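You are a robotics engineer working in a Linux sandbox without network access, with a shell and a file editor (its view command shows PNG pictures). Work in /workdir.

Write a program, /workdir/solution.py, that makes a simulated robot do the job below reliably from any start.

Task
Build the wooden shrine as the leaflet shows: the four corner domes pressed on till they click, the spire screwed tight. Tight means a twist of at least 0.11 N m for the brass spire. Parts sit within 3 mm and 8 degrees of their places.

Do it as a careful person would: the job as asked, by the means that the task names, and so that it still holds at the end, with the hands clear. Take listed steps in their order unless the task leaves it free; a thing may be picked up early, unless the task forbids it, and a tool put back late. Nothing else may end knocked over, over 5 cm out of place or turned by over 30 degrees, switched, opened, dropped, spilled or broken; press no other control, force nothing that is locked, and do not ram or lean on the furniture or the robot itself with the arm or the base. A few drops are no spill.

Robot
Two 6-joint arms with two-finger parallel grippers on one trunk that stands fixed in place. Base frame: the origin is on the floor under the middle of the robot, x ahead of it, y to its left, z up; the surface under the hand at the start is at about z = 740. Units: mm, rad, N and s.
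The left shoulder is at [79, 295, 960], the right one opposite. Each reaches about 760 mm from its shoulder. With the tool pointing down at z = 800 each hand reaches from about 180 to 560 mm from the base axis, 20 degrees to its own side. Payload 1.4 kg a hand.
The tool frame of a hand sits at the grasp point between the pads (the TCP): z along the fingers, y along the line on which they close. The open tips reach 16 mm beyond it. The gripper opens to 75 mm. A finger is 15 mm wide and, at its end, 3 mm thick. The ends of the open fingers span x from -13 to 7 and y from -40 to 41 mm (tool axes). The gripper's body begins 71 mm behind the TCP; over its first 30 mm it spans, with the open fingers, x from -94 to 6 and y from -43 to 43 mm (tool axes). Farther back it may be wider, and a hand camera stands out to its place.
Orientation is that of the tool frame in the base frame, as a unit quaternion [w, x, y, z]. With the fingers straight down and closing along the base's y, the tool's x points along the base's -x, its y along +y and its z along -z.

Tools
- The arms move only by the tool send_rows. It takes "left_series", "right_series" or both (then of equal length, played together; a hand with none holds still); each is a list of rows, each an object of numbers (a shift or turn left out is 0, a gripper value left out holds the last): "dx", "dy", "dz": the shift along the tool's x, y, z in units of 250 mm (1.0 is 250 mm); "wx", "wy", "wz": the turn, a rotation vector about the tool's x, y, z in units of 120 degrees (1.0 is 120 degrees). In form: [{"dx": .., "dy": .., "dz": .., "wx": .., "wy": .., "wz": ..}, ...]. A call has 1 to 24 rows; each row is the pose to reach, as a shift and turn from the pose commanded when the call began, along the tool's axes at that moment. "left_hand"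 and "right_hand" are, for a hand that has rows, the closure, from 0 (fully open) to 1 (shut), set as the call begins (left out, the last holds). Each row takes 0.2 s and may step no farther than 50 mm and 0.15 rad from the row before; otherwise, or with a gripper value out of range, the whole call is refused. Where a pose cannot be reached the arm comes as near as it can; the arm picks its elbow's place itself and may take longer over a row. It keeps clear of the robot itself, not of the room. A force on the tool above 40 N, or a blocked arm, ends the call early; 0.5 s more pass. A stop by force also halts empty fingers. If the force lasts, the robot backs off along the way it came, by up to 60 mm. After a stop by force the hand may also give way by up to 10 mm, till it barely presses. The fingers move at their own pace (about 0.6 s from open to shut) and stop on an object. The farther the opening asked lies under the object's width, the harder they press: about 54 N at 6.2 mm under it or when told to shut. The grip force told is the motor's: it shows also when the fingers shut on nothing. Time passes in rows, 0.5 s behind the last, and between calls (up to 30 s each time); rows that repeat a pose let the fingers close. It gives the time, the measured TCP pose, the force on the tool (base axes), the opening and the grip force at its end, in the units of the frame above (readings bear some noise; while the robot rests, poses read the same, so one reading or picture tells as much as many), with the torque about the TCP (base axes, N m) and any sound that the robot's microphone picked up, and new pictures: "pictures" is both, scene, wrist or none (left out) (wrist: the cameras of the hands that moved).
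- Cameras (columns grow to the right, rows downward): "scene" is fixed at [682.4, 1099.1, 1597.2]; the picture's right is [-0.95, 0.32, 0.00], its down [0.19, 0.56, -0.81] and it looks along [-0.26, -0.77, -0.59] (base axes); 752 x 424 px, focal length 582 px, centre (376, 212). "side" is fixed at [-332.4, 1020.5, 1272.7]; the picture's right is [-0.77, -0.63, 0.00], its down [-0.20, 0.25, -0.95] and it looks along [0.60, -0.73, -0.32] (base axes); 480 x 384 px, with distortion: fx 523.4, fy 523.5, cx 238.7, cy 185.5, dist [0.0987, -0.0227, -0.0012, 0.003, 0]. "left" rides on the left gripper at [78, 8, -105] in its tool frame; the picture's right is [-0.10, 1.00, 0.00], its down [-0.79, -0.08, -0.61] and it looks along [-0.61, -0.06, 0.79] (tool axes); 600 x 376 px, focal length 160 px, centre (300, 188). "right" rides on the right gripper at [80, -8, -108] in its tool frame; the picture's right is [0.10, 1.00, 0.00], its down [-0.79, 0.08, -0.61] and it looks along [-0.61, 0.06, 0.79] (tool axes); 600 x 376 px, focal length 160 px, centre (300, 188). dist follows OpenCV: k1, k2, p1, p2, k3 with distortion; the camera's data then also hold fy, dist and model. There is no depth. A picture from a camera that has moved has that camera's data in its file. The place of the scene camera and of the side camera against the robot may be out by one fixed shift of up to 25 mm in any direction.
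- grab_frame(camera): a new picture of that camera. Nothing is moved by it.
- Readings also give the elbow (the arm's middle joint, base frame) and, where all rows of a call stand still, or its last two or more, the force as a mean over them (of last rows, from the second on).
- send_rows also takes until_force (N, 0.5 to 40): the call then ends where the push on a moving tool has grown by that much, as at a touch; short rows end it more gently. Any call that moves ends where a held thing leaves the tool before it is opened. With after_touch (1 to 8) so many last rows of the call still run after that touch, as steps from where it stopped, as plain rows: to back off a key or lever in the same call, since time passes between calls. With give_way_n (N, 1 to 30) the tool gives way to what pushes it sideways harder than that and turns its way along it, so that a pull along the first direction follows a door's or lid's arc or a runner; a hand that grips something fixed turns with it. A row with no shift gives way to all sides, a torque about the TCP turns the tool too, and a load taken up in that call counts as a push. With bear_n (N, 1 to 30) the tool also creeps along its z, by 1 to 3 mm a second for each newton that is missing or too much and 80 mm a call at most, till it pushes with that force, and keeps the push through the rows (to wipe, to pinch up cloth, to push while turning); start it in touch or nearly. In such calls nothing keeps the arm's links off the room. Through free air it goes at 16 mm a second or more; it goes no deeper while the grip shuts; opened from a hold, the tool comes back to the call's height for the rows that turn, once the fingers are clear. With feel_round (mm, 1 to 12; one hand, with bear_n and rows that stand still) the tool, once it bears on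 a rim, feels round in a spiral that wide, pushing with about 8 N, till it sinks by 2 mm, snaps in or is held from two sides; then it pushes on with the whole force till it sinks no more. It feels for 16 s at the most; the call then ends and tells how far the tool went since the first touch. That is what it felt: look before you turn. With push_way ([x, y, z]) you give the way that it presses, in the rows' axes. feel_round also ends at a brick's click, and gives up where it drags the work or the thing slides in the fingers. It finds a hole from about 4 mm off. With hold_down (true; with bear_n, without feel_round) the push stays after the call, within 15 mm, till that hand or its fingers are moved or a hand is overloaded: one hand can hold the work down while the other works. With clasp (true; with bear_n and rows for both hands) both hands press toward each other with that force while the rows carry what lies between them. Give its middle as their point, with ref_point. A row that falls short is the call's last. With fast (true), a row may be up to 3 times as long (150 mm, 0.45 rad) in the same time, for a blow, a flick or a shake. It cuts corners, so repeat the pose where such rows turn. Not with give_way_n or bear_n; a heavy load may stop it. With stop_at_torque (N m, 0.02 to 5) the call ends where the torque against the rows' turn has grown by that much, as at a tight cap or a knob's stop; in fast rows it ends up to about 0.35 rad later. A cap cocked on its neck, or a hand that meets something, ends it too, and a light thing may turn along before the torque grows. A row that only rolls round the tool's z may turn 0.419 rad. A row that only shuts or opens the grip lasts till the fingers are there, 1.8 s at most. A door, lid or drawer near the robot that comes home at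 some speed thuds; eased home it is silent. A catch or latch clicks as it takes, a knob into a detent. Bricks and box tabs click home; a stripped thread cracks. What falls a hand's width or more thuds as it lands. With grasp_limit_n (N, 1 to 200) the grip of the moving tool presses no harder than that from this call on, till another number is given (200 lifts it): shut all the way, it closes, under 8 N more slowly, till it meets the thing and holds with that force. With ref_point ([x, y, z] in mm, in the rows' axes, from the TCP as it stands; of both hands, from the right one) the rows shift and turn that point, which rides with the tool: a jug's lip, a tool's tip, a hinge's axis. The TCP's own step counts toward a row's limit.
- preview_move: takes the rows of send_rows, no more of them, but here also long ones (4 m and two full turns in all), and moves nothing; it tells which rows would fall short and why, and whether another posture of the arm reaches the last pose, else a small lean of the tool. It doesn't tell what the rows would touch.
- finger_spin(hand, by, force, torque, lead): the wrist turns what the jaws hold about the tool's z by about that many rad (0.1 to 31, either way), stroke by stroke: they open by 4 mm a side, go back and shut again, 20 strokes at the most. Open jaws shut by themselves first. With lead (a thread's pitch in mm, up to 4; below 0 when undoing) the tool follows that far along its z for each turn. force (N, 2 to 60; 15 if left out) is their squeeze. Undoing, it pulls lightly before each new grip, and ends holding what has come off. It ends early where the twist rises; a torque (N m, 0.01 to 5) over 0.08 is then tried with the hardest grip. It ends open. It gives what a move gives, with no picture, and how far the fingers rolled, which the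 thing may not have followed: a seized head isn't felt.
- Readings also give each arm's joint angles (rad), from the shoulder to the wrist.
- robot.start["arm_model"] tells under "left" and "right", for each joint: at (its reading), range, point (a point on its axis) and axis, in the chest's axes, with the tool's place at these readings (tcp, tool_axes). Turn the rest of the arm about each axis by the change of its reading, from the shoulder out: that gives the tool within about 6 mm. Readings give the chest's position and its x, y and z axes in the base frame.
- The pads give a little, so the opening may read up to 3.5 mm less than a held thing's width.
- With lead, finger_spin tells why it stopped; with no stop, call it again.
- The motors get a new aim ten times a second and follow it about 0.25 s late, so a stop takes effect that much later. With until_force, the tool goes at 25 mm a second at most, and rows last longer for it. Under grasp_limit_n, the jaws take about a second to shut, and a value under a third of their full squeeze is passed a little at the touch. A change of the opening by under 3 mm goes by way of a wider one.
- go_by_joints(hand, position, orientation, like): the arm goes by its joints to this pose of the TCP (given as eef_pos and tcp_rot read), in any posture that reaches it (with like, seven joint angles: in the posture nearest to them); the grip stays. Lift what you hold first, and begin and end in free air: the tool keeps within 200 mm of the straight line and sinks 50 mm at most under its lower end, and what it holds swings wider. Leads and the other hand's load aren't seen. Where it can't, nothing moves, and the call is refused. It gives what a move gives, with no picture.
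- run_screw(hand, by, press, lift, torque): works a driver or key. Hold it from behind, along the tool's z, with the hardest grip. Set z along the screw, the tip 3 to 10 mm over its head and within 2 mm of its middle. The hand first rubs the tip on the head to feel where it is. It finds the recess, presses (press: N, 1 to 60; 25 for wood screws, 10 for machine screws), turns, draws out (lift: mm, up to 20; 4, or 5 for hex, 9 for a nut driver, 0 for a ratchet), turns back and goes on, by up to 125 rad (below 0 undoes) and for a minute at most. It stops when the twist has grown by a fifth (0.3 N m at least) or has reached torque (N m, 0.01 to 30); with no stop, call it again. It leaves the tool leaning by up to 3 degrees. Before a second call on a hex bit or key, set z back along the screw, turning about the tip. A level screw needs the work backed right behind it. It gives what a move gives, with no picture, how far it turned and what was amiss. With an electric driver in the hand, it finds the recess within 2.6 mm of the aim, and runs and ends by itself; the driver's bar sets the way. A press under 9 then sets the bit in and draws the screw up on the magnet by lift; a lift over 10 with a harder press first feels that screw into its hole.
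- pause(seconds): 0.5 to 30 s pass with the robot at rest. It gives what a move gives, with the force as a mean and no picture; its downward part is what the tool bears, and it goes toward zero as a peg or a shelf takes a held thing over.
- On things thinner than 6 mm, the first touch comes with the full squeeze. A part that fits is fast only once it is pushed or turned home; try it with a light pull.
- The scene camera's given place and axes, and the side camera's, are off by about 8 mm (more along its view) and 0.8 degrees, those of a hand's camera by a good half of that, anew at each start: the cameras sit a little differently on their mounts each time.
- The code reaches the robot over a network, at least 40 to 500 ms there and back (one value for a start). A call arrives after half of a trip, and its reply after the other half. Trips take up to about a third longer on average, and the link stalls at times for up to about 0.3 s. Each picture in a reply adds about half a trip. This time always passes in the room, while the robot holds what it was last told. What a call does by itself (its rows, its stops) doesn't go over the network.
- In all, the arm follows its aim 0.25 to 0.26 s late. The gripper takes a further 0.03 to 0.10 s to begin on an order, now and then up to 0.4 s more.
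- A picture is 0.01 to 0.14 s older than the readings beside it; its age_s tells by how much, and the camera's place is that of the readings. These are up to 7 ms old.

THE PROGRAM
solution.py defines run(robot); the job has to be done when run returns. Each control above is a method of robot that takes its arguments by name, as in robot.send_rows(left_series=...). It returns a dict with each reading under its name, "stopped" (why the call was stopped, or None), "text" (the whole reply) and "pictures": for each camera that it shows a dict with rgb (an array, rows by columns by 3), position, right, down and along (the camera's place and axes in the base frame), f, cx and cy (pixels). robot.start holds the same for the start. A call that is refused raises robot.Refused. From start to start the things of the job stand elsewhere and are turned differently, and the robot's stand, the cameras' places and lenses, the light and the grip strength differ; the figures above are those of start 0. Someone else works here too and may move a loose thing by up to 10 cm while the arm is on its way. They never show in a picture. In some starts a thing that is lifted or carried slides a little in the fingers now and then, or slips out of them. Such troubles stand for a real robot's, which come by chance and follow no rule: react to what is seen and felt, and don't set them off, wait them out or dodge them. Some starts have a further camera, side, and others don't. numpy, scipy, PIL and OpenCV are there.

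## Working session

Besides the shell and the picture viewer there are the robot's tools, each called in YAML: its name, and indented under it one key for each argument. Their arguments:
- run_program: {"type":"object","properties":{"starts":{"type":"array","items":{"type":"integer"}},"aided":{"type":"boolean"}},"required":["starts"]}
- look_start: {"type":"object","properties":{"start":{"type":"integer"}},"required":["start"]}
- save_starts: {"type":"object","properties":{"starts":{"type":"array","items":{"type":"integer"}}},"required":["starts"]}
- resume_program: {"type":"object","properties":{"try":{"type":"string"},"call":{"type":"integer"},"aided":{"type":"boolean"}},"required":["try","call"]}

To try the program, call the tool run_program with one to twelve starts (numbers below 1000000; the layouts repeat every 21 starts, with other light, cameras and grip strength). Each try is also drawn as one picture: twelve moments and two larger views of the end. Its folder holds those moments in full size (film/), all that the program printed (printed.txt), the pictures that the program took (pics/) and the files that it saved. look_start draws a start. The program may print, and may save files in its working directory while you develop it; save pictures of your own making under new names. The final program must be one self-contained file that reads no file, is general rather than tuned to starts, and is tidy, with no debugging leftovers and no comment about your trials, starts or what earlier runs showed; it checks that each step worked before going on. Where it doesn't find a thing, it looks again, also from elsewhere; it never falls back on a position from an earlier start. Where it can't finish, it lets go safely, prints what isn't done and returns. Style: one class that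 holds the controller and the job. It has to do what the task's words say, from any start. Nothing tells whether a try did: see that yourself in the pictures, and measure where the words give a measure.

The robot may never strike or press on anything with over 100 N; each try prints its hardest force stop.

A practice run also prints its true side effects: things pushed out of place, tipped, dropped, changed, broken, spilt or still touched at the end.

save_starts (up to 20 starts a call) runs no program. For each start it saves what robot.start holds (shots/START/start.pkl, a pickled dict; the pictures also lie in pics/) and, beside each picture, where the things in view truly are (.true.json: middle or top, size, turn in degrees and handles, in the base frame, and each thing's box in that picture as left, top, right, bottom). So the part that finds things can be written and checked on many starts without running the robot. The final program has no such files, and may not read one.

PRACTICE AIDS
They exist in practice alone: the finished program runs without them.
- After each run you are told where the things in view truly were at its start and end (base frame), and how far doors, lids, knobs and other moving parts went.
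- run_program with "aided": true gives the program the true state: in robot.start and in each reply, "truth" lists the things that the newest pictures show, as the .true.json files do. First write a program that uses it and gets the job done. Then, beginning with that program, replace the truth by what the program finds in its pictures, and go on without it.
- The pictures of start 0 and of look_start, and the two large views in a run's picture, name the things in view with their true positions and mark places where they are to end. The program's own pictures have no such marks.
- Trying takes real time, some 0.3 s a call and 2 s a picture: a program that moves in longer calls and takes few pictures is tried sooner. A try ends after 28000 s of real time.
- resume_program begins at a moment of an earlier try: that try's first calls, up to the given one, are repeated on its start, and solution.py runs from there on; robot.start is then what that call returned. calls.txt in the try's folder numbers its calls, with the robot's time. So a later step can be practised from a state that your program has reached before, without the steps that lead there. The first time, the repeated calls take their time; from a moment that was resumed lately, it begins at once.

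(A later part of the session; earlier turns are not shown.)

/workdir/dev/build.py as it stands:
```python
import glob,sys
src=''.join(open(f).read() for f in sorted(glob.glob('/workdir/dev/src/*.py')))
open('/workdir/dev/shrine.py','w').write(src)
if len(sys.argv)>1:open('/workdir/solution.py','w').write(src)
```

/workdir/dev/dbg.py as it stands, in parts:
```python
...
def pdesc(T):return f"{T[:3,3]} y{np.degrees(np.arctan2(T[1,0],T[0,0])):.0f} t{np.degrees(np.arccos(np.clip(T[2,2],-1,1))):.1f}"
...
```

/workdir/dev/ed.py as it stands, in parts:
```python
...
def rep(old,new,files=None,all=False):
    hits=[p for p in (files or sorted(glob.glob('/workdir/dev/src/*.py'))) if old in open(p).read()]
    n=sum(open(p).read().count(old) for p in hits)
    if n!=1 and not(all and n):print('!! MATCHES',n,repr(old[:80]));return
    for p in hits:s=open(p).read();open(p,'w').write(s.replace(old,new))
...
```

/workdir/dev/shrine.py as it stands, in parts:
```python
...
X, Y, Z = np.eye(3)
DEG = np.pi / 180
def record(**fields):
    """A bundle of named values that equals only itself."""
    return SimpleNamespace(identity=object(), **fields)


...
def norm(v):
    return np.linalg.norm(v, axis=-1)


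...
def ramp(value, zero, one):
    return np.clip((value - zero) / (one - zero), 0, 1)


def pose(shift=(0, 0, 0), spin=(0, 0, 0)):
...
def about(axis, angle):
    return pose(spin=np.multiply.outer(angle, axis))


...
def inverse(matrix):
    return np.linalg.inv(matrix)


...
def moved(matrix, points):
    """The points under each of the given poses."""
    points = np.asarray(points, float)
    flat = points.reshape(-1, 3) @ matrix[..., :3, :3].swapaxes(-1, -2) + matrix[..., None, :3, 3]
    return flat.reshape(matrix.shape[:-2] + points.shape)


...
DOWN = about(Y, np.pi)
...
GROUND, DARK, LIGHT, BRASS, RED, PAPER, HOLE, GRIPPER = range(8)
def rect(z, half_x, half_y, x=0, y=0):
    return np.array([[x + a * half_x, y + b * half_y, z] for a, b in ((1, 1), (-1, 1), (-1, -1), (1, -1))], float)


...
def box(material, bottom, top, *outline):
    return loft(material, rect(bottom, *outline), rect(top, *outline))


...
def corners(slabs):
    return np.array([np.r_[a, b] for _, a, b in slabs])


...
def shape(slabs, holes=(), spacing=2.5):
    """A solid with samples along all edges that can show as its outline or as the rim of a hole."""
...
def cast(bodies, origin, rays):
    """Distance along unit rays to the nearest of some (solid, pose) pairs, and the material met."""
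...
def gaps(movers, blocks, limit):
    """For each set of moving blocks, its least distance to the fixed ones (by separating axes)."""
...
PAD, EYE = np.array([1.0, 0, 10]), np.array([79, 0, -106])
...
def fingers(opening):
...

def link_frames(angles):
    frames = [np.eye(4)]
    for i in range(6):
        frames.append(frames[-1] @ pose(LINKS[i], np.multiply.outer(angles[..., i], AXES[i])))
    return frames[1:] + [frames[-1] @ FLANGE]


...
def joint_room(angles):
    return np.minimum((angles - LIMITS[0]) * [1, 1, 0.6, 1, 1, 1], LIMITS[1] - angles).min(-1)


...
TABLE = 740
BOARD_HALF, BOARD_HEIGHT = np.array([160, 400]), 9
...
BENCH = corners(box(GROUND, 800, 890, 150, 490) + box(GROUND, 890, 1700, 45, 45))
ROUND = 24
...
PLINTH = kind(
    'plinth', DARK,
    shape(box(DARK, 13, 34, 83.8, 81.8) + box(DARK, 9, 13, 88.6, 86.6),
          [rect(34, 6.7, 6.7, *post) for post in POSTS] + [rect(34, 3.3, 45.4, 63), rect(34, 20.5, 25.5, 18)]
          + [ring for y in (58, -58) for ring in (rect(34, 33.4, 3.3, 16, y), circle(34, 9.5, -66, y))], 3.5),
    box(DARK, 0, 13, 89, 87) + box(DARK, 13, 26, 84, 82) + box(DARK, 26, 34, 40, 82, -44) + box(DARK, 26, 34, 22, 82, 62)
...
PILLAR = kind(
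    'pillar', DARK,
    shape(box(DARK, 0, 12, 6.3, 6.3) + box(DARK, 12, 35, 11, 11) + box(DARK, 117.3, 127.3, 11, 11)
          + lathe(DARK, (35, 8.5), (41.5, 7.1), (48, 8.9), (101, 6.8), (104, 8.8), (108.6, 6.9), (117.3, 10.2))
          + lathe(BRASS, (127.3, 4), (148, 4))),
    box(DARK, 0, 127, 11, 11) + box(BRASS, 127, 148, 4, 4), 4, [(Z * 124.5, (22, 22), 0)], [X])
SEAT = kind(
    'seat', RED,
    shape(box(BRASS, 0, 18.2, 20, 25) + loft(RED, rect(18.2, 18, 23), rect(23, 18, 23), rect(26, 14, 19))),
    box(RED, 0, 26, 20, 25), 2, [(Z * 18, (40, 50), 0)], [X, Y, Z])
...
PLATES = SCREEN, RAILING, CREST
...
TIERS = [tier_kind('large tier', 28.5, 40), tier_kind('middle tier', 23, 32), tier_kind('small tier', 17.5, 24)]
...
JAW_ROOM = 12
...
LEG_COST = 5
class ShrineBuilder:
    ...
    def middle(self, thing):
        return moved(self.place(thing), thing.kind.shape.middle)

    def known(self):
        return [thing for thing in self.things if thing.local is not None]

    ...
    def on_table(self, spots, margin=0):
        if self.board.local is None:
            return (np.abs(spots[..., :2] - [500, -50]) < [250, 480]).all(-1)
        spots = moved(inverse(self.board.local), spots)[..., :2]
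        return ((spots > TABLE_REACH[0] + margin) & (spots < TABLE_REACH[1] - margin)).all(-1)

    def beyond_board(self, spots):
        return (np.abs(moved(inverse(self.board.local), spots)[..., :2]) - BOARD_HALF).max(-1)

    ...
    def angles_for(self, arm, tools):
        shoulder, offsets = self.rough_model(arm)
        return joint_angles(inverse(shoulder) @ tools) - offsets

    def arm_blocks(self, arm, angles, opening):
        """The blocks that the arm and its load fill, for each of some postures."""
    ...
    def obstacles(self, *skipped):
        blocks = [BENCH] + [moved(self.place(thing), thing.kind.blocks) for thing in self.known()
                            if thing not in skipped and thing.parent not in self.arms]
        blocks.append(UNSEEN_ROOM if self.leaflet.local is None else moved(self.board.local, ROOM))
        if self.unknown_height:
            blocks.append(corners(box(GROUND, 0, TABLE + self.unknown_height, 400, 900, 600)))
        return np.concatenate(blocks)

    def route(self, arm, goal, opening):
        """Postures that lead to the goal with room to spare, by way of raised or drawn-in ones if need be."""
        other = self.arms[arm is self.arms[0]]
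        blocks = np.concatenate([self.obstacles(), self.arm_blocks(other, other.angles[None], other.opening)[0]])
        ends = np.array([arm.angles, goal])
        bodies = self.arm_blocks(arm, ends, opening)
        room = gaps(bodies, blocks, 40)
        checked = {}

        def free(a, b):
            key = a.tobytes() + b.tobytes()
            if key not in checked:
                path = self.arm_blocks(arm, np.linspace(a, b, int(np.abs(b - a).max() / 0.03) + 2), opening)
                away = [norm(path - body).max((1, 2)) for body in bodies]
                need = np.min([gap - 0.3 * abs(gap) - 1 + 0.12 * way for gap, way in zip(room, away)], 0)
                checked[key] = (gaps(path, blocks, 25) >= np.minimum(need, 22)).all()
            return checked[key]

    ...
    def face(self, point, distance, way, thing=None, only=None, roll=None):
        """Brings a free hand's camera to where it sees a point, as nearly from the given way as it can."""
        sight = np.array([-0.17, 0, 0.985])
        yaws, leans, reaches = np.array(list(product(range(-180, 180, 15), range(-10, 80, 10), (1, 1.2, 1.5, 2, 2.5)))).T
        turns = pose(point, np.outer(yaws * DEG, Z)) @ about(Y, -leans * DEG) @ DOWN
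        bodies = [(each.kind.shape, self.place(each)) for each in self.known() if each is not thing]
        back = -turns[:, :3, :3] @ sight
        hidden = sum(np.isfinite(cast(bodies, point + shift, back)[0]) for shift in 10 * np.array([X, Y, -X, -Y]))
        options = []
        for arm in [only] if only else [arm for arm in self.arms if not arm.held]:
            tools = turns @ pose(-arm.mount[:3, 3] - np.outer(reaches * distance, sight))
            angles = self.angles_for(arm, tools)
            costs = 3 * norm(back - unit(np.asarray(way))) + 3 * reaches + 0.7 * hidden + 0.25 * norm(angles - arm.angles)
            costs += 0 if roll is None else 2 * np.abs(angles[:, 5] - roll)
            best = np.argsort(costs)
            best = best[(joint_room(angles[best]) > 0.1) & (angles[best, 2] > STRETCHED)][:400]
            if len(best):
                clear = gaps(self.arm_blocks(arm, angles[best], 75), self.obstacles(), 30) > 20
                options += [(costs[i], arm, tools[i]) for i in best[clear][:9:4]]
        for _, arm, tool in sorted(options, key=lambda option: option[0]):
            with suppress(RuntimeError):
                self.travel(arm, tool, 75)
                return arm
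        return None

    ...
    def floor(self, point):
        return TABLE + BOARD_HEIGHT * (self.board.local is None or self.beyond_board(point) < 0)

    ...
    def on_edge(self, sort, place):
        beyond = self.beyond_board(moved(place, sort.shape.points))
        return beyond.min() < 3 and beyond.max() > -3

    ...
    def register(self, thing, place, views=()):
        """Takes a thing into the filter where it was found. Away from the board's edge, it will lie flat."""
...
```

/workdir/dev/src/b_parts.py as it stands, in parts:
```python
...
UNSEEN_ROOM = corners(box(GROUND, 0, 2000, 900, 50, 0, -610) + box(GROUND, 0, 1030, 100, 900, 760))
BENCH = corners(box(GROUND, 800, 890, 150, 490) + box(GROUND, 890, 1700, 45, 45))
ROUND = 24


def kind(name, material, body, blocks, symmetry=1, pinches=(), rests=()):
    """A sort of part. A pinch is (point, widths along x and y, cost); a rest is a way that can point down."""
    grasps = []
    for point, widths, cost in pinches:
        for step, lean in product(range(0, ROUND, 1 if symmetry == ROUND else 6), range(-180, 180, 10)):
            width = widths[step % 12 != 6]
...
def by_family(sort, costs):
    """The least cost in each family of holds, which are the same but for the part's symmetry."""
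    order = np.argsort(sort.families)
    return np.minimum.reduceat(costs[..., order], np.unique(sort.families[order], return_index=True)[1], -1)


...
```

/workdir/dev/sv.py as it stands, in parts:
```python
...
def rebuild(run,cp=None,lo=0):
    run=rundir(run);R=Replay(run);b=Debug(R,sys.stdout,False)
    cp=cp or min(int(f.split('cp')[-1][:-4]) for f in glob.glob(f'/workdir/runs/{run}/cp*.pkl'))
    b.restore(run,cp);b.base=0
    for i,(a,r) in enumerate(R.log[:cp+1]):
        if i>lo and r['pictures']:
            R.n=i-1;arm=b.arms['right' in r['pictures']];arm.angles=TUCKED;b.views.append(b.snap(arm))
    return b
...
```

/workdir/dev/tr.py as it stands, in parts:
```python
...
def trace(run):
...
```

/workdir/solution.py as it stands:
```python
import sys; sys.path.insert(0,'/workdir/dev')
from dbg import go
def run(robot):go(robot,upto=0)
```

```bash
cd /workdir/dev; cp -r src src_023; cat > src/f_plan.py <<'E'

    # Planning.

    def reach_costs(self, sort, places, rises):
        """How awkward each hold is for each arm with the part at each place; infinite where it is out of reach."""
        tools = places[:, None] @ sort.holds
        leans = np.arctan2(-tools[..., 2, 0], -tools[..., 2, 2])
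        place, hold = np.nonzero((tools[..., 2, 2] < 0.1) & (moved(tools, (102, 0, -98))[..., 2] > TABLE))
        tools, costs = tools[place, hold], np.full((len(places), 2, len(sort.holds)), np.inf)
        stations = tools, pose(np.outer(np.broadcast_to(rises, len(places)), Z))[place] @ tools
        for number, arm in enumerate(self.arms if len(tools) else ()):
            room = np.min([joint_room(self.angles_for(arm, station)) for station in stations], 0)
            cost = sort.costs[hold] + 0.8 * (leans[place, hold] - 15 * DEG) ** 2 + (0.25 / room) ** 2
            costs[place, number, hold] = np.where(room > 0.06, cost, np.inf)
        return costs

    def add_crowding(self, costs, part, place, rise):
        """Adds to the costs at one place how near each hold brings the arm to other things."""
        blocks = self.obstacles(part)
        for row, arm in zip(costs, self.arms):
            hold = np.nonzero(np.isfinite(row))[0]
            for lift, back in ((0, 0), (7, 0), (4, 25), (4, 50), (rise, 0)):
                if len(hold):
                    tools = pose(Z * lift) @ place @ part.kind.holds[hold] @ pose(-Z * back)
                    body = self.arm_blocks(arm, self.angles_for(arm, tools), part.kind.widths[hold] + JAW_ROOM)
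                    gap = np.min([gaps(body[:, :6], blocks, 25) / 2, gaps(body[:, 6:10], blocks, 12.5),
                                  gaps(body[:, [2, 7, 9]], BENCH, 30) - 16], 0)
                    row[hold] += np.where(gap > 0.8, (3 / gap) ** 2, np.inf)
                    hold = hold[gap > 0.8]

    def hold_costs(self, part, place, rise):
        costs = self.reach_costs(part.kind, place[None], rise)[0]
        self.add_crowding(costs, part, place, rise)
        return costs

    def standing_blocks(self, *skipped):
        blocks = self.obstacles(*skipped)
        return blocks[blocks[..., 2].max(1) > TABLE + BOARD_HEIGHT + 4]

    def free_places(self, part, shunned):
        """Random poses in which the part could be set down flat, well clear of other things and of a shunned spot."""
        sort = part.kind
        spots = self.random.uniform([235, -1, 0], [520, 1, 0], (6000, 3))
        spots[:, 1] = spots[:, 1] * 120 + spots[:, 1] ** 3 * 360
        spots[:, 2] = self.floor(spots)
        rests = np.array(sort.rests)[self.random.integers(-2, len(sort.rests), len(spots)).clip(int(sort is PILLAR))]
        places = pose(spots, np.outer(self.random.uniform(-np.pi, np.pi, len(spots)), Z)) @ rests
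        body = moved(places, sort.blocks)
        beyond = self.beyond_board(body)
        good = ((beyond.max((1, 2)) < -6) | (beyond.min((1, 2)) > 8)) & self.on_table(body, 12).all((1, 2))
        if shunned is not None:
            good &= norm(body - shunned).min((1, 2)) > 180
        return places[good][gaps(body[good], self.standing_blocks(part), 16) > 15][:200]

    def plan(self, part, step, shunned=None):
        """The first leg of the best way to a step's place. With a spot to shun, it ends on the table away from that."""
        sort, base = part.kind, self.place(step.base)
        places = np.array([self.place(part), base @ step.goal])
        if sort not in (*PLATES, PLINTH):
            places = np.concatenate([places, self.free_places(part, shunned)])
        rises = np.r_[20, step.depth + 6, np.full(len(places) - 2, 20)]
        for count in (2, len(places)):
            costs, checked = self.reach_costs(sort, places[:count], rises[:count]), set()
            costs += self.random.uniform(0, part.failures, costs.shape[1:])
            costs[1] += 3 * ramp((places[1] @ sort.holds)[:, 2, 2], -0.6, 0)
            costs[2:] += 1.5 * (places[2:count, 2:3, 2:3] < 0.9)
            best = by_family(sort, costs).reshape(count, -1)
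            legs = np.array([(row + best).min(1) + LEG_COST for row in best])
            while True:
                if shunned is not None:
                    legs[0, 1] = legs[1, 0] = np.inf
                totals, before = dijkstra(legs, indices=1, return_predecessors=True)
                way = [0]
                while before[way[-1]] >= 0:
                    way.append(before[way[-1]])
                if checked >= set(way):
                    break
                for stop in set(way) - checked:
                    self.add_crowding(costs[stop], part, places[stop], rises[stop])
                    best[stop] = by_family(sort, costs[stop]).ravel()
                    legs[stop] = legs[:, stop] = (best[stop] + best).min(1) + LEG_COST
                    checked.add(stop)
            if totals[0] < (2 * LEG_COST + 3 if count < len(places) else np.inf):
                number, family = divmod((best[0] + best[way[1]]).argmin(), best.shape[1] // 2)
                take, give = (np.where(sort.families == family, costs[stop, number], np.inf).argmin() for stop in way[:2])
                goal = places[way[1]] @ sort.holds[give] @ inverse(sort.holds[take])
                return record(arm=self.arms[number], hold=sort.holds[take], width=sort.widths[take], cost=totals[0],
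                              step=step if way[1] == 1 else None, goal=inverse(base) @ goal if way[1] == 1 else goal)
        return None

    def rake_ends(self, part):
        """Where the part slides to when a point of its top is pulled along: that point's start, its way, and the pose."""
        sort, start = part.kind, self.place(part)
        blocks, lifted = self.obstacles(part), pose(Z * (13 if self.on_edge(sort, start) else 5))
        room = min(gaps(moved(lifted @ start, sort.blocks)[None], blocks, 4)[0] - 0.5, 3)
        ends = []
        for pinch in np.unique(moved(start @ sort.holds, PAD).round(), axis=0):
            tip = pinch + Z * (50 - cast([(sort.shape, start)], pinch + 50 * Z, -Z[None])[0][0])
            strides, places = moved(about(Z, np.arange(ROUND) * 15 * DEG), 10 * X), np.array([start] * ROUND)
            for count in range(15):
                tips = tip + count * strides
                levers = (tips - moved(places, sort.shape.middle)) * [1, 1, 0]
                spins = np.cross(levers, strides) / (norm(levers)[:, None] ** 2 + 0.3 * sort.shape.radius ** 2)
                places = pose(tips + strides, spins) @ pose(-tips) @ places
                body = moved(lifted @ places, sort.blocks)
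                free = (gaps(body, blocks, 4) > room) & self.on_table(body, 12).all((1, 2))
                if not free.any():
                    break
                strides, places = strides[free], places[free]
                ends += [(tip, (count + 1) * stride, place) for stride, place in zip(strides, places)]
        return ends

    def rake_posture(self, part, tip, way):
        """The arm, and the turn of its shut hand, that can best lead a fingertip along a way."""
        yaws, leans, rolls = np.array(list(product(range(-180, 180, 10), range(0, 80, 5), range(-90, 91, 30)))).T * DEG
        turns = about(Z, yaws) @ about(Y, -leans) @ DOWN @ about(Z, rolls)
        points = FINGERTIPS[moved(turns, FINGERTIPS)[..., 2].argmin(1)]
        stations = pose(tip + [0 * Z, way, 25 * Z])[:, None] @ turns @ pose(-points)
        options = []
        for arm in self.arms:
            angles = self.angles_for(arm, stations)
            room = joint_room(angles).min(0)
            for i in np.argsort(-room)[:min((room > 0.04).sum(), 300)]:
                body = self.arm_blocks(arm, angles[:, i], 0)
                if gaps(body, self.obstacles(part), 10).min() > 8:
                    options.append(record(arm=arm, turn=turns[i], point=points[i], tip=tip, way=way,
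                                          cost=(0.25 / room[i]) ** 2 + leans[i] ** 2))
        return min(options, key=lambda option: option.cost, default=None)

    def plan_rake(self, part):
        """How to pull a flat part that no hold reaches to where one does."""
        ends = self.rake_ends(part)
        if ends:
            costs = self.reach_costs(part.kind, np.array([place for _, _, place in ends]), 20)
            costs += np.array([norm(way) / 100 for _, way, _ in ends])[:, None, None]
            best = np.argsort(costs.min((1, 2)))[:150]
            for i in best:
                self.add_crowding(costs[i], part, ends[i][2], 20)
            for i in sorted(best, key=lambda i: costs[i].min())[:8]:
                stroke = np.isfinite(costs[i].min()) and self.rake_posture(part, *ends[i][:2])
                if stroke:
                    return stroke
        return None
E
python3 - <<'E'
from ed import *
rep("def link_frames(angles):","""FINGERTIPS = rect(16, 5, 3, 2)


def link_frames(angles):""")
E
cat > t6.py <<'E'
from sv import *
for r in sys.argv[1:]:
    b=rebuild(r,None,9999);b.out=io.StringIO()
    if r=='15':b.register(b.parts[15],pose((783,286,740),Z*6*DEG))
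    if r=='0':b.register(b.parts[15],pose((365,417,749),Z*-8*DEG))
    for p,st in zip(b.parts,b.steps):
        if p.local is not None and p.parent is None:
            c=b.hold_costs(p,b.place(p),20).min()
            if c>7:
                t=time.time();s=p.kind in(SEAT,*TIERS) and b.plan_rake(p)
                print(r,p.kind.name,pdesc(b.place(p)),f'{c:.1f}',s and (s.arm.name,pdesc(s.turn),s.tip,s.way,round(s.cost,1)),f'{time.time()-t:.1f}s')
        p.parent,p.local=st.base,st.goal
E
python3 build.py; echo 0 1 2 3 4 5 6 7 8 9 10 11 12 34 14 15 16 17 18 19 20 | xargs -n 3 -P 2 python3 t6.py
```

```text
1 lamp [ 650.2 -470.3  739.9] y1 t0.1 inf False 0.0s
4 lamp [ 619.4 -278.6  741. ] y1 t0.3 inf False 0.0s
6 dome [223.6 -49.9 758.3] y-32 t123.4 11.5 False 0.0s
6 middle tier [686.5 171.3 740.2] y122 t0.1 inf ('left', '[0. 0. 0.] y-100 t140.0', array([673. , 163. , 760.2]), array([-34.6,  20. ,   0. ]), np.float64(0.7)) 1.7s
7 dome [193.7 240.9 739.9] y-0 t0.0 inf False 0.0s
8 dome [256.7 -92.  757.6] y-11 t124.3 inf False 0.0s
10 lamp [ 557.7 -327.7  750.4] y1 t87.7 inf False 0.0s
10 dome [199.7  84.3 740. ] y5 t0.1 inf False 0.0s
10 dome [206.9 -97.7 740.1] y4 t0.0 inf False 0.0s
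10 large tier [663.5 281.2 740.3] y82 t0.1 inf ('left', '[0. 0. 0.] y-90 t145.0', array([664. , 281. , 760.3]), array([-21.2,  21.2,   0. ]), np.float64(0.6)) 1.7s
11 large tier [626.7 339.2 745.6] y-0 t11.2 inf ('left', '[0. 0. 0.] y100 t150.0', array([629. , 359. , 765.5]), array([-67.6, -18.1,   0. ]), np.float64(0.5)) 2.3s
12 dome [200.1  38.6 758.7] y-49 t124.2 inf False 0.0s
15 large tier [783. 286. 740.] y6 t0.0 inf ('left', '[0. 0. 0.] y-80 t120.0', array([785., 266., 760.]), array([-95.3,  55. ,   0. ]), np.float64(1.8)) 1.1s
19 lamp [ 642.9 -204.5  740. ] y2 t0.0 inf False 0.0s
20 large tier [719.1 257.6 740.2] y5 t0.2 inf ('left', '[0. 0. 0.] y-90 t135.0', array([721. , 238. , 760.2]), array([-69.3,  40. ,   0. ]), np.float64(0.9)) 1.5s
```

```bash
cd /workdir/dev; cat > t7.py <<'E'
from sv import *
for r in sys.argv[1:]:
    b=rebuild(r,None,9999);b.out=io.StringIO()
    for p,st in zip(b.parts,b.steps):
        if p.local is not None and p.parent is None and b.middle(p)[0]<265 and p.kind.symmetry==ROUND:
          for skew in (0,) if p.local[2,2]>.9 else (0,20,-20,35,-35):
            m=b.middle(p);place=pose(m,Z*skew*DEG)@pose(-m)@b.place(p)
            c=b.reach_costs(p.kind,place[None],20)[0];o=[]
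            blocks=b.obstacles(p)
            for row,arm in zip(c,b.arms):
                hold=np.nonzero(np.isfinite(row))[0]
                if not len(hold):continue
                G=[];B=[]
                for lift,back in ((0,0),(7,0),(4,25),(4,50),(20,0)):
                    tools=pose(Z*lift)@place@p.kind.holds[hold]@pose(-Z*back)
                    body=b.arm_blocks(arm,b.angles_for(arm,tools),p.kind.widths[hold]+JAW_ROOM)
                    G.append(np.minimum(gaps(body[:,:6],blocks,25)/2,gaps(body[:,6:10],blocks,12.5)));B.append(gaps(body[:,[2,7,9]],BENCH,60))
                G=np.min(G,0);B=np.min(B,0);B[G<.8]=-99;i=B.argmax();T=place@p.kind.holds[hold[i]]
                o.append(f'{arm.name} bench {B[i]:.0f} gap {G[i]:.1f} c {row[hold[i]]:.1f} z{T[:3,2]} x{T[:3,0]}' if B[i]>-99 else '-')
            print(r,p.kind.name,pdesc(place),skew,*o)
        p.parent,p.local=st.base,st.goal
E
python3 t7.py 6 8 10 12 7; python3 - <<'E'
from tr import *
for s in (6,8,10,11,12,0,9,5):
    b=rebuild(f'023_start{s}',None,9999)
    for i,n,a,r,A,R in trace(f'023_start{s}'):
        g=lambda T:[gaps(moved(T,corners(x))[None],BENCH,60)[0] for x in (PALM[:1],PALM[1:2],PALM[2:],fingers(r[n+'_opening']))]
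        if 'out of reach' in r['text'] or min(g(A))<22:print(s,i,'aim',np.array(g(A)),'got',np.array(g(R)),A[:3,3]-R[:3,3],[l[:150] for l in r['text'].splitlines() if 'reach' in l])
E
```

```text
6 lamp [ 216.7 -223.9  740.3] y-0 t0.1 0 left bench 54 gap 9.6 c 2.5 z[-0.4 -0.4 -0.9] x[-0.6 -0.6  0.5] right bench 60 gap 2.2 c 0.7 z[-0.5  0.  -0.9] x[-0.9  0.   0.5]
6 dome [256.1 157.  749.3] y1 t3.1 0 left bench 60 gap 5.6 c 0.5 z[-0.3  0.  -0.9] x[-0.9 -0.   0.3] right bench 60 gap 6.0 c 6.2 z[-0.2  0.  -1. ] x[-1.  -0.   0.2]
6 dome [223.6 -49.9 758.3] y-32 t123.4 0 - right bench 51 gap 1.1 c 0.4 z[-0.3  0.1 -0.9] x[-0.7  0.7  0.3]
6 dome [225.6 -45.9 758.3] y-12 t123.4 20 - right bench 60 gap 2.3 c 0.4 z[-0.3 -0.1 -0.9] x[-0.9  0.4  0.3]
6 dome [220.4 -53.  758.3] y-52 t123.4 -20 left bench 41 gap 1.4 c 1.7 z[-0.3  0.2 -0.9] x[-0.4  0.9  0.3] right bench 41 gap 1.4 c 1.2 z[-0.3  0.2 -0.9] x[-0.4  0.9  0.3]
6 dome [226.1 -42.6 758.3] y3 t123.4 35 - -
6 dome [217.4 -54.5 758.3] y-67 t123.4 -35 left bench 33 gap 2.2 c 3.2 z[-0.2  0.2 -0.9] x[-0.1  1.   0.3] right bench 26 gap 1.1 c 0.1 z[-0.3  0.4 -0.9] x[ 0.1 -0.9 -0.4]
8 dome [256.7 -92.  757.6] y-11 t124.3 0 - -
8 dome [256.5 -87.6 757.6] y9 t124.3 20 - -
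8 dome [255.3 -96.2 757.6] y-31 t124.3 -20 left bench 60 gap 3.4 c 0.6 z[-0.1  0.  -1. ] x[-0.9  0.5  0.1] right bench 60 gap 0.8 c 0.3 z[-0.2  0.3 -0.9] x[-0.9  0.3  0.3]
8 dome [255.4 -84.5 757.6] y24 t124.3 35 - -
8 dome [253.4 -98.9 757.6] y-46 t124.3 -35 left bench 60 gap 5.4 c 0.8 z[-0.1  0.1 -1. ] x[-0.7  0.7  0.1] right bench 60 gap 1.7 c 0.3 z[-0.1  0.3 -0.9] x[-0.8  0.5  0.3]
8 dome [237.9 -55.  739.9] y-3 t0.0 0 left bench 60 gap 3.1 c 0.4 z[-0.2  0.  -1. ] x[-1.   0.1  0.2] right bench 60 gap 6.5 c 0.4 z[-0.3  0.  -0.9] x[-0.9  0.   0.3]
10 lamp [199.9 -14.1 740. ] y4 t0.1 0 left bench 60 gap 7.2 c 0.8 z[-0.5 -0.  -0.9] x[-0.9 -0.1  0.5] right bench 60 gap 7.2 c 0.8 z[-0.5 -0.  -0.9] x[-0.9 -0.1  0.5]
10 dome [199.7  84.3 740. ] y5 t0.1 0 left bench 10 gap 4.5 c 0.5 z[-0.1  0.3 -0.9] x[-0.3  0.9  0.3] right bench 1 gap 1.1 c 0.6 z[-0.  -0.2 -1. ] x[-0.2 -1.   0.2]
10 dome [243.4 292.8 749. ] y-0 t3.5 0 left bench 60 gap 5.9 c 0.5 z[-0.4 -0.  -0.9] x[-0.9  0.   0.4] right bench 55 gap 1.1 c 1.7 z[-0.4  0.6 -0.6] x[ 0.3 -0.6 -0.8]
10 dome [206.9 -97.7 740.1] y4 t0.0 0 left bench 12 gap 0.9 c 1.1 z[-0.1  0.2 -1. ] x[-0.3  0.9  0.2] right bench 15 gap 1.0 c 0.2 z[-0.1 -0.2 -1. ] x[-0.4 -0.9  0.2]
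10 spire [256.3 114.5 748.9] y2 t0.0 0 left bench 60 gap 3.9 c 0.6 z[-0.3 -0.4 -0.9] x[-0.6 -0.6  0.5] right bench 60 gap 4.5 c 0.5 z[ 0. -0. -1.] x[-0.8 -0.5 -0. ]
12 dome [200.1  38.6 758.7] y-49 t124.2 0 - right bench 12 gap 0.8 c 0.3 z[-0.5  0.5 -0.7] x[ 0.2 -0.7 -0.7]
12 dome [203.   42.  758.7] y-29 t124.2 20 - right bench 7 gap 0.9 c 0.5 z[-0.6  0.3 -0.7] x[ 0.5 -0.6 -0.7]
12 dome [196.3  36.4 758.7] y-69 t124.2 -20 left bench 13 gap 2.5 c 0.4 z[-0.2  0.2 -0.9] x[-0.1  1.   0.3] right bench 17 gap 0.8 c 0.3 z[-0.3  0.7 -0.7] x[ 0.  -0.7 -0.7]
12 dome [204.2  45.1 758.7] y-14 t124.2 35 - right bench 6 gap 0.9 c 2.7 z[-0.7  0.1 -0.7] x[ 0.6 -0.4 -0.7]
12 dome [193.1  35.7 758.7] y-84 t124.2 -35 left bench 10 gap 1.9 c 0.1 z[-0.2 -0.2 -0.9] x[ 0.   1.  -0.3] right bench 10 gap 2.5 c 2.9 z[-0.2 -0.2 -0.9] x[-0.  -1.   0.3]
7 lamp [203.7 -82.6 740.1] y4 t0.0 0 left bench 60 gap 7.7 c 1.1 z[-0.5 -0.  -0.9] x[-0.9 -0.1  0.5] right bench 60 gap 7.7 c 0.7 z[-0.5 -0.  -0.9] x[-0.9 -0.1  0.5]
7 dome [ 244.7 -189.7  749.3] y5 t0.6 0 left bench 60 gap 5.8 c 1.0 z[-0.3 -0.2 -0.9] x[-0.8 -0.5  0.3] right bench 60 gap 5.7 c 0.4 z[-0.3 -0.  -0.9] x[-0.9 -0.1  0.3]
7 dome [193.7 240.9 739.9] y-0 t0.0 0 - -
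6 77 aim [60.  60.  18.5 60. ] got [60.  60.  18.7 60. ] [-0.3  0.4 -1.2] []
6 83 aim [56.  60.  60.  17.5] got [57.8 60.  60.  19.3] [-1.3  1.2 -1.2] []
6 205 aim [25.6 36.4 45.2 19.1] got [28.2 39.1 46.6 21.7] [-2.9 -1.7 -4.1] ["left hand out of reach, approached as far as the arm can: row 19 (row 19: the arm would meet the robot's body; short by 4.0 mm and 0.0 rad)"]
6 207 aim [25.1 36.1 44.3 18.6] got [28.3 39.3 46.7 21.8] [-3.5 -4.3 -3.3] []
6 208 aim [23.6 34.6 44.2 17.1] got [27.2 38.3 46.4 20.7] [-4.  -2.8 -3.3] []
6 210 aim [22.4 33.3 41.9 15.9] got [24.9 35.7 43.7 18.4] [-2.9 -3.  -3.1] []
6 211 aim [24.6 35.7 44.5 18. ] got [26.4 37.5 45.6 19.9] [-2.1 -1.8 -3.5] []
6 459 aim [40.1 60.  60.  21.8] got [40.8 60.  60.  22.7] [-1.3  1.5 -0.7] []
6 461 aim [ 9.6 40.3 60.  -0.2] got [14.8 45.4 60.   5.3] [-5.7  1.3 -7.1] ["right hand out of reach, approached as far as the arm can: row 4 (row 4: the arm would meet the robot's body; short by 7.0 mm and 0.0 rad)"]
6 462 aim [ 7.4 38.1 60.  -2.3] got [14.9 45.5 60.   5.4] [ -7.6   2.4 -10.3] ["right hand out of reach, approached as far as the arm can: row 1 (row 1: the arm would meet the robot's body; short by 4.0 mm and 0.0 rad)"]
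6 464 aim [ 2.6 33.6 60.  -7.5] got [14.8 45.4 60.   5.3] [-12.7   5.1 -19. ] ["right hand out of reach, approached as far as the arm can: row 1 (row 1: the arm would meet the robot's body; short by 4.0 mm and 0.017 rad)"]
6 465 aim [ -1.2  29.9  60.  -11.5] got [14.8 45.4 60.   5.3] [-16.8   6.8 -25.3] ["right hand out of reach, approached as far as the arm can: row 2 (row 2: the arm would meet the robot's body; short by 8.0 mm and 0.017 rad)"]
6 466 aim [ -5.1  26.1  60.  -15.6] got [14.7 45.3 60.   5.2] [-20.8   8.4 -31.5] ["right hand out of reach, approached as far as the arm can: row 2 (row 2: the arm would meet the robot's body; short by 8.0 mm and 0.017 rad)"]
6 467 aim [ -9.   22.4  60.  -19.7] got [14.7 45.3 60.   5.2] [-25.    9.8 -37.6] ["right hand out of reach, approached as far as the arm can: row 2 (row 2: the arm would meet the robot's body; short by 8.0 mm and 0.017 rad)"]
6 468 aim [ -9.   22.4  60.  -15. ] got [14.3 44.9 60.   9.8] [-24.7   9.4 -37.1] []
6 469 aim [-2.1 29.  60.  -7.4] got [26.7 59.1 60.  15. ] [-21.7  10.4 -33. ] []
6 470 aim [ -7.2  24.   60.  -12.9] got [23.5 55.9 60.  11. ] [-23.5  10.2 -33.5] []
6 476 aim [32.2 18.5 21.8 41.6] got [56.  53.  31.9 60. ] [-26.8  13.5 -32.4] []
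6 477 aim [28.8 13.9 24.4 40.6] got [53.7 47.  30.3 60. ] [-28.3  11.6 -35.6] []
6 478 aim [30.6 15.5 23.6 39.9] got [54.4 48.5 30.6 60. ] [-26.6  12.  -29.5] []
6 479 aim [30.6 15.5 23.6 33.7] got [54.2 48.3 30.4 57.6] [-26.4  11.9 -29.5] []
6 480 aim [20.4 23.8  0.5 22.6] got [42.9 57.7 18.9 46.5] [-25.7   7.3 -32.5] []
6 484 aim [20.4 23.8  0.5 17.2] got [43.6 58.5 20.2 41.7] [-26.1   8.1 -33.2] []
6 485 aim [41.9 60.   3.6 30.9] got [60.  60.  34.5 60. ] [-22.5   4.8 -35.9] []
6 488 aim [41.9 60.   3.6 26.9] got [60.  60.  34.2 60. ] [-22.2   5.7 -35.6] []
6 494 aim [60. 60. 60. 60.] got [60. 60. 60. 60.] [-22.4 -37.2 -44.2] ['right hand out of reach, approached as far as the arm can: row 10 (row 10: joint 4 at its end (1 is at the shoulder); short by 10.0 mm and 0.052 rad)']
6 504 aim [60. 60. 60. 60.] got [60. 60. 60. 60.] [-23.7 -40.7 -46.5] ['right hand out of reach, approached as far as the arm can: row 1 (row 1: joint 4 at its end (1 is at the shoulder); short by 40.0 mm and 0.105 rad)']
8 120 aim [18.7 37.9 28.9 17.3] got [19.4 38.6 30.  16.7] [ 0.9  1.3 -1.8] []
8 471 aim [60.  60.  18.9 60. ] got [60.  60.  23.4 60. ] [-3.  -1.4 -7.3] []
8 473 aim [60.  60.   8.1 60. ] got [60.  60.   9.8 60. ] [-3.4 -0.6 -6.1] []
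8 475 aim [60.  60.   6.4 60. ] got [60.  60.   8.2 60. ] [-3.1 -0.8 -5.9] []
8 476 aim [60.  60.   6.4 60. ] got [60.  60.   8.2 60. ] [-2.9 -0.6 -5.7] []
8 477 aim [60.  60.   9.6 60. ] got [60.  60.   8.9 60. ] [ 0.3  1.6 -1.7] []
8 515 aim [60.  41.5 -4.5 60. ] got [60.  41.9 -2.8 60. ] [-0.9 -1.5 -6.1] []
8 516 aim [60.  41.5 -4.5 60. ] got [60.  41.4 -3.1 60. ] [-0.5 -1.4 -7.1] []
8 517 aim [ 60.   30.3 -10.7  60. ] got [60.  32.3 -9.1 60. ] [-0.   1.  -2.3] []
10 242 aim [60.  60.  16.  49.8] got [60.  60.  18.4 50.4] [-1.4 -0.3 -2.8] []
10 244 aim [60.  60.   7.5 50.7] got [60.  60.   9.5 50.8] [-0.6 -0.  -2. ] []
10 245 aim [60.  60.   7.5 51.2] got [60.  60.   9.  51.4] [-0.6 -0.4 -1.5] []
10 277 aim [60. 60. 60. 60.] got [60. 60. 60. 60.] [-32.6  10.6  29.3] ['right hand out of reach, approached as far as the arm can: row 2 (row 2: joint 4 at its end (1 is at the shoulder); short by 10.0 mm and 0.0 rad)']
10 279 aim [60. 60. 60. 60.] got [60. 60. 60. 60.] [-44.4  12.   40.9] ['right hand out of reach, approached as far as the arm can: row 5 (row 5: joint 4 at its end (1 is at the shoulder); short by 8.0 mm and 0.0 rad)']
11 363 aim [19.5 41.6 60.  19.4] got [20.3 42.4 60.  20.4] [-1.3 -2.9 -1.3] []
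11 365 aim [12.5 34.7 60.  12.1] got [16.9 39.1 60.  16.8] [ -4.8  -1.5 -19.3] ["left hand out of reach, approached as far as the arm can: row 3 (row 3: the arm would meet the robot's body; short by 5.0 mm and 0.0 rad)"]
11 366 aim [11.2 33.2 60.  11.1] got [16.8 38.8 60.  16.9] [ -6.   -1.4 -22.9] ["left hand out of reach, approached as far as the arm can: row 2 (row 2: the arm would meet the robot's body; short by 4.0 mm and 0.0 rad)"]
11 368 aim [ 8.2 30.5 60.   8.3] got [16.3 38.5 60.  16.1] [ -8.5  -2.5 -29.2] ["left hand out of reach, approached as far as the arm can: row 2 (row 2: the arm would meet the robot's body; short by 7.0 mm and 0.0 rad)"]
11 369 aim [ 6.9 28.9 60.   7.3] got [16.2 38.4 60.  16. ] [ -9.1  -3.  -35.1] ["left hand out of reach, approached as far as the arm can: row 1 (row 1: the arm would meet the robot's body; short by 6.0 mm and 0.0 rad)"]
11 370 aim [ 5.1 27.  60.   5.7] got [16.2 38.4 60.  16. ] [-10.8  -3.7 -41.2] ["left hand out of reach, approached as far as the arm can: row 1 (row 1: the arm would meet the robot's body; short by 7.0 mm and 0.0 rad)"]
11 371 aim [ 3.2 25.1 60.   4. ] got [16.2 38.4 60.  16. ] [-12.5  -4.3 -47.3] ["left hand out of reach, approached as far as the arm can: row 1 (row 1: the arm would meet the robot's body; short by 6.0 mm and 0.0 rad)"]
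11 372 aim [ 3.2 25.1 60.   5.1] got [16.7 38.7 60.  17.9] [-13.5  -2.1 -48.4] []
11 373 aim [ 8.5 30.1 60.  10. ] got [20.4 42.4 60.  21.5] [-11.1  -5.2 -37.2] []
11 374 aim [ 4.4 26.1 60.   6. ] got [17.6 39.5 60.  18.7] [-12.3  -4.3 -40.1] []
11 376 aim [ 4.4 26.1 60.   6. ] got [17.3 39.4 60.  18.5] [-12.1  -5.9 -39.6] []
11 380 aim [ 4.4 26.1 60.   6. ] got [17.3 39.4 60.  18.5] [-12.1  -5.9 -39.8] []
11 384 aim [ 4.4 26.1 60.   6. ] got [17.3 39.4 60.  18.5] [-12.1  -5.8 -39.9] []
11 388 aim [ 4.4 26.1 60.   6. ] got [17.3 39.4 60.  18.5] [-12.1  -5.7 -40. ] []
11 392 aim [ 4.4 26.1 60.   6. ] got [17.3 39.4 60.  18.5] [-12.1  -5.6 -40.1] []
11 393 aim [ 4.4 26.1 60.   6. ] got [17.3 39.4 60.  18.5] [-12.1  -5.5 -40.1] []
11 394 aim [ 4.4 26.1 60.   6. ] got [17.3 39.4 60.  18.5] [-12.1  -5.5 -40.1] []
9 454 aim [60.  60.  16.1 60. ] got [60.  60.  14.3 60. ] [ 1.8  0.  -3. ] []
9 638 aim [60.  60.   8.7 60. ] got [60.  60.   6.7 60. ] [ 2.2  0.5 -1.7] []
```

```bash
cd /workdir/dev; sed -i 's/^        p.parent,p.local=st.base,st.goal/        pass/' t7.py; sed -i 's/(0,20,-20,35,-35)/(0,20,-20)/' t7.py; python3 t7.py 6 8 10 12 | grep dome
```

```text
6 dome [256.1 157.  749.3] y1 t3.1 0 left bench 60 gap 5.6 c 0.5 z[-0.3  0.  -0.9] x[-0.9 -0.   0.3] right bench 60 gap 6.0 c 6.2 z[-0.2  0.  -1. ] x[-1.  -0.   0.2]
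6 dome [223.6 -49.9 758.3] y-32 t123.4 0 left bench 51 gap 1.1 c 0.8 z[-0.3  0.1 -0.9] x[-0.7  0.7  0.3] right bench 51 gap 1.1 c 0.4 z[-0.3  0.1 -0.9] x[-0.7  0.7  0.3]
6 dome [225.6 -45.9 758.3] y-12 t123.4 20 left bench 60 gap 2.3 c 0.5 z[-0.3 -0.1 -0.9] x[-0.9  0.4  0.3] right bench 60 gap 2.3 c 0.4 z[-0.3 -0.1 -0.9] x[-0.9  0.4  0.3]
6 dome [220.4 -53.  758.3] y-52 t123.4 -20 left bench 41 gap 1.4 c 1.7 z[-0.3  0.2 -0.9] x[-0.4  0.9  0.3] right bench 41 gap 1.4 c 1.2 z[-0.3  0.2 -0.9] x[-0.4  0.9  0.3]
8 dome [256.7 -92.  757.6] y-11 t124.3 0 - -
8 dome [256.5 -87.6 757.6] y9 t124.3 20 - -
8 dome [255.3 -96.2 757.6] y-31 t124.3 -20 left bench 60 gap 3.4 c 0.6 z[-0.1  0.  -1. ] x[-0.9  0.5  0.1] right bench 60 gap 1.6 c 0.3 z[-0.2  0.3 -0.9] x[-0.9  0.3  0.3]
8 dome [237.9 -55.  739.9] y-3 t0.0 0 left bench 60 gap 2.1 c 0.4 z[-0.1 -0.1 -1. ] x[-0.7 -0.7  0.2] right bench 60 gap 2.1 c 0.3 z[-0.1 -0.1 -1. ] x[-0.7 -0.7  0.2]
10 dome [199.7  84.3 740. ] y5 t0.1 0 - right bench 1 gap 1.1 c 0.6 z[-0.  -0.2 -1. ] x[-0.2 -1.   0.2]
10 dome [243.4 292.8 749. ] y-0 t3.5 0 left bench 60 gap 5.9 c 0.5 z[-0.4 -0.  -0.9] x[-0.9  0.   0.4] right bench 55 gap 1.9 c 1.7 z[-0.4  0.6 -0.6] x[ 0.3 -0.6 -0.8]
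10 dome [206.9 -97.7 740.1] y4 t0.0 0 left bench 12 gap 0.9 c 1.1 z[-0.1  0.2 -1. ] x[-0.3  0.9  0.2] right bench 15 gap 1.0 c 0.2 z[-0.1 -0.2 -1. ] x[-0.4 -0.9  0.2]
12 dome [200.1  38.6 758.7] y-49 t124.2 0 - right bench 12 gap 0.8 c 0.3 z[-0.5  0.5 -0.7] x[ 0.2 -0.7 -0.7]
12 dome [203.   42.  758.7] y-29 t124.2 20 - right bench 7 gap 0.9 c 0.5 z[-0.6  0.3 -0.7] x[ 0.5 -0.6 -0.7]
12 dome [196.3  36.4 758.7] y-69 t124.2 -20 left bench 13 gap 2.5 c 0.4 z[-0.2  0.2 -0.9] x[-0.1  1.   0.3] right bench 17 gap 0.8 c 0.3 z[-0.3  0.7 -0.7] x[ 0.  -0.7 -0.7]
```

```bash
cd /workdir/dev; cat > t8.py <<'E'
from sv import *
b=rebuild(sys.argv[1],None,9999);b.out=io.StringIO();spot=np.array(eval(sys.argv[2]))
print([(p.kind.name[:4],b.middle(p)[:2].round().tolist()) for p in b.known() if norm(b.middle(p)[:2]-spot)<190])
for p,st in zip(b.parts,b.steps):
    if norm(b.middle(p)[:2]-spot)<20:break
    p.parent,p.local=st.base,st.goal
place=b.place(p);T=place@p.kind.holds
blocks=b.obstacles(p)[2:]
for arm in b.arms:
    q=b.angles_for(arm,T);room=joint_room(q);G=[]
    for lift,back in ((0,0),(7,0),(4,25),(4,50),(20,0)):
        tools=pose(Z*lift)@T@pose(-Z*back)
        body=b.arm_blocks(arm,b.angles_for(arm,tools),p.kind.widths+JAW_ROOM)
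        G.append([gaps(body[:,:6],blocks,60),gaps(body[:,6:10],blocks,60),gaps(body[:,[4,5]],BENCH,60),gaps(body[:,[2,7,9]],BENCH,60)-16])
    G=np.min(G,0).T
    s=np.minimum(G.min(1),room*50)
    for i in np.argsort(-s)[:6]:print(arm.name,(T[i,:3,2]*100).round(),(T[i,:3,0]*100).round(),f'room {room[i]:.2f} body,fing,cam,rail',G[i])
E
python3 t8.py 10 200,84; python3 t8.py 10 207,-98; python3 t8.py 12 195,45;python3 t8.py 8 250,-92
```

```text
[('seat', [296.0, 19.0]), ('lamp', [200.0, -14.0]), ('dome', [200.0, 84.0]), ('dome', [207.0, -98.0]), ('spir', [256.0, 114.0])]
left [-20.  28. -94.] [-54.  77.  34.] room 0.65 body,fing,cam,rail [30.4  5.3 -1.7  5. ]
left [-26.  22. -94.] [-72.  60.  34.] room 0.67 body,fing,cam,rail [-1.1  5.7 -5.5 17.8]
left [-28. -20. -94.] [-77. -54.  34.] room 0.74 body,fing,cam,rail [-2.7 -4.6 -5.9 20.2]
left [-17.  47. -87.] [-30.  81.  50.] room 0.45 body,fing,cam,rail [25.5 -6.2 18.1 -1.6]
left [-29.  41. -87.] [-50.  71.  50.] room 0.43 body,fing,cam,rail [14.1 -6.2 13.1 12.6]
left [-12.  32. -94.] [-33.  88.  34.] room 0.66 body,fing,cam,rail [46.4  5.9  9.  -6.2]
right [-20.  28. -94.] [-54.  77.  34.] room 0.07 body,fing,cam,rail [22.9  5.3 -1.7  5. ]
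right [-26.  22. -94.] [-72.  60.  34.] room 0.37 body,fing,cam,rail [ 2.3  5.7 -5.5 17.8]
right [-28. -20. -94.] [-77. -54.  34.] room 0.19 body,fing,cam,rail [20.9 -4.6 -5.9 20.2]
right [-29.  41. -87.] [-50.  71.  50.] room 0.11 body,fing,cam,rail [-0.4 -6.2 13.1 12.6]
right [-32. -12. -94.] [-88. -33.  34.] room 0.34 body,fing,cam,rail [14.3 -4.6 -6.2 29.3]
right [-41. -29. -87.] [-71. -50.  50.] room -0.13 body,fing,cam,rail [ 7.5 -5.7  6.7 18.6]
[('seat', [296.0, 19.0]), ('rail', [360.0, -155.0]), ('lamp', [200.0, -14.0]), ('dome', [200.0, 84.0]), ('dome', [207.0, -98.0])]
left [-22. -26. -94.] [-61. -71.  34.] room 0.21 body,fing,cam,rail [20.7  0.7  2.4 16.8]
left [-34.  -3. -94.] [-94.  -7.  34.] room 0.49 body,fing,cam,rail [17.2  5.5 -2.4 44. ]
left [-26.  22. -94.] [-71.  61.  34.] room -0.05 body,fing,cam,rail [33.3  2.  -2.7 22.5]
left [-28. -19. -94.] [-78. -53.  34.] room 0.50 body,fing,cam,rail [12.8  1.8 -3.  28.1]
left [-34.   6. -94.] [-92.  18.  34.] room 0.34 body,fing,cam,rail [33.4  4.8 -3.1 42.6]
left [-31.  15. -94.] [-85.  41.  34.] room 0.14 body,fing,cam,rail [33.3  2.8 -3.5 33.2]
right [-22. -26. -94.] [-61. -71.  34.] room 0.70 body,fing,cam,rail [ 7.   0.7  2.4 16.8]
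right [-19.  28. -94.] [-53.  78.  34.] room 0.53 body,fing,cam,rail [44.8  0.4  6.2 11.2]
right [-15. -31. -94.] [-41. -85.  34.] room 0.71 body,fing,cam,rail [34.2  0.1 11.9  4.8]
right [-11.  32. -94.] [-31.  89.  34.] room 0.26 body,fing,cam,rail [46.4  0.  17.1  0.2]
right [ -8. -16. -98.] [-43. -89.  17.] room 0.92 body,fing,cam,rail [46.3  1.   2.  -1.2]
right [-26.  22. -94.] [-71.  61.  34.] room 0.68 body,fing,cam,rail [33.3  1.4 -1.3 24.3]
[('dome', [353.0, -5.0]), ('dome', [192.0, 48.0]), ('dome', [282.0, -29.0]), ('midd', [231.0, 189.0]), ('smal', [336.0, 166.0])]
left [-39. -12. -91.] [-37.  93.   3.] room 0.88 body,fing,cam,rail [29.4 -0.6 30.1 11.8]
left [-32. -28. -90.] [-43.  89. -13.] room 0.93 body,fing,cam,rail [47.8 -1.2 16.3  8. ]
left [-24. -43. -87.] [-48.  83. -28.] room 0.73 body,fing,cam,rail [38.3 -1.9  2.8  1.3]
left [-22.  -4. -97.] [-51.  86.   8.] room 0.94 body,fing,cam,rail [38.1  3.  -2.1  0.2]
left [-56. -17. -81.] [-23.  97.  -5.] room 0.74 body,fing,cam,rail [21.3 -3.7 60.  21. ]
left [-51. -34. -79.] [-32.  93. -19.] room 0.92 body,fing,cam,rail [35.  -4.4 48.5 18.5]
right [-39. -12. -91.] [-37.  93.   3.] room 0.00 body,fing,cam,rail [29.4 -0.6 30.1 11.8]
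right [-32. -28. -90.] [-43.  89. -13.] room -0.04 body,fing,cam,rail [47.8 -1.2 16.3  8. ]
right [-49.  20. -85.] [ 21. -92. -34.] room 0.63 body,fing,cam,rail [29.7 -2.1 60.  -1.1]
right [-22.  -4. -97.] [-51.  86.   8.] room 0.10 body,fing,cam,rail [38.1  3.  -2.1  0.2]
right [-52.  36. -77.] [ 12. -87. -48.] room 0.77 body,fing,cam,rail [19.8 -2.5 60.   8.2]
right [-54.  50. -68.] [  3. -79. -61.] room 0.70 body,fing,cam,rail [ 6.6 -2.7 60.  17.1]
[('dome', [244.0, -90.0]), ('dome', [266.0, -9.0]), ('dome', [238.0, -55.0])]
left [ -9.  19. -98.] [-100.   -1.    9.] room 0.25 body,fing,cam,rail [37.8  0.8  5.2 44. ]
left [-26.  19. -95.] [-97.  -4.  25.] room 0.01 body,fing,cam,rail [ 3.4  0.7 26.8 44. ]
left [-15. -20. -97.] [-94.  32.   8.] room 0.60 body,fing,cam,rail [19.  -0.8 11.  44. ]
left [-26.  19. -95.] [ 97.   4. -25.] room -0.02 body,fing,cam,rail [26.4  0.7 60.   3.1]
left [-10.  -1. -99.] [-98.  16.  10.] room 0.47 body,fing,cam,rail [31.2 -1.9  5.2 44. ]
left [-22. -38. -90.] [-88.  47.   2.] room 0.69 body,fing,cam,rail [ 9.9 -2.2 22.2 44. ]
right [ -9.  19. -98.] [-100.   -1.    9.] room 0.85 body,fing,cam,rail [16.9  0.8  5.2 44. ]
right [-31. -14. -94.] [-90.  35.  24.] room 0.64 body,fing,cam,rail [ 9.5 -0.5 32.5 44. ]
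right [-15. -20. -97.] [-94.  32.   8.] room 0.74 body,fing,cam,rail [32.4 -0.8 11.  44. ]
right [-10.  38. -92.] [-99. -17.   4.] room 0.75 body,fing,cam,rail [11.6 -1.5  4.9 44. ]
right [-10.  -1. -99.] [-98.  16.  10.] room 0.97 body,fing,cam,rail [23.6 -1.9  5.2 44. ]
right [-22. -38. -90.] [-88.  47.   2.] room 0.50 body,fing,cam,rail [26.2 -2.2 22.2 44. ]
```

```bash
cd /workdir/dev; python3 - <<'E'
from ed import *
rep("box(GROUND, 800, 890, 150, 490)","box(GROUND, 808, 882, 138, 490)")
rep("""                    gap = np.min([gaps(body[:, :6], blocks, 25) / 2, gaps(body[:, 6:10], blocks, 12.5),
                                  gaps(body[:, [2, 7, 9]], BENCH, 30) - 16], 0)
""","""                    gap = np.minimum(gaps(body[:, :6], blocks, 25) / 2, clearance(body[:, :10], blocks, 12.5))
""")
rep("((0, 0), (7, 0), (4, 25), (4, 50), (rise, 0))","((1.5, 0), (7, 0), (4, 25), (4, 50), (rise, 0))")
rep("""ROUND = 24

""",'''ROUND = 24


def clearance(bodies, blocks, limit):
    """The room left around an arm in each of some postures. The robot keeps its jaws well off its own bench."""
    return np.minimum(gaps(bodies, blocks, limit), gaps(bodies[:, [2, 7, 9]], BENCH, limit + 28) - 28)

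''')
rep("room = gaps(bodies, blocks, 40)","room = clearance(bodies, blocks, 40)")
rep("(gaps(path, blocks, 25) >= np.minimum(need, 22))","(clearance(path, blocks, 25) >= np.minimum(need, 22))")
rep("clear = gaps(self.arm_blocks(arm, angles[best], 75), self.obstacles(), 30) > 20","clear = clearance(self.arm_blocks(arm, angles[best], 75), self.obstacles(), 30) > 20")
E
python3 build.py; echo 0 1 2 3 4 5 6 7 8 9 10 11 12 34 14 15 16 17 18 19 20 | xargs -n 3 -P 2 python3 t6.py | cut -c1-70
```

```text
4 lamp [ 619.4 -278.6  741. ] y1 t0.3 inf False 0.0s
1 lamp [ 650.2 -470.3  739.9] y1 t0.1 inf False 0.0s
6 middle tier [686.5 171.3 740.2] y122 t0.1 inf ('left', '[0. 0. 0.] y
8 dome [256.7 -92.  757.6] y-11 t124.3 14.6 False 0.0s
10 lamp [ 557.7 -327.7  750.4] y1 t87.7 inf False 0.0s
10 large tier [663.5 281.2 740.3] y82 t0.1 inf ('left', '[0. 0. 0.] y-
11 large tier [626.7 339.2 745.6] y-0 t11.2 inf ('left', '[0. 0. 0.] y
12 dome [200.1  38.6 758.7] y-49 t124.2 11.8 False 0.0s
15 large tier [783. 286. 740.] y6 t0.0 inf ('left', '[0. 0. 0.] y-80 t
19 lamp [ 642.9 -204.5  740. ] y2 t0.0 inf False 0.0s
20 large tier [719.1 257.6 740.2] y5 t0.2 inf ('left', '[0. 0. 0.] y-9
```

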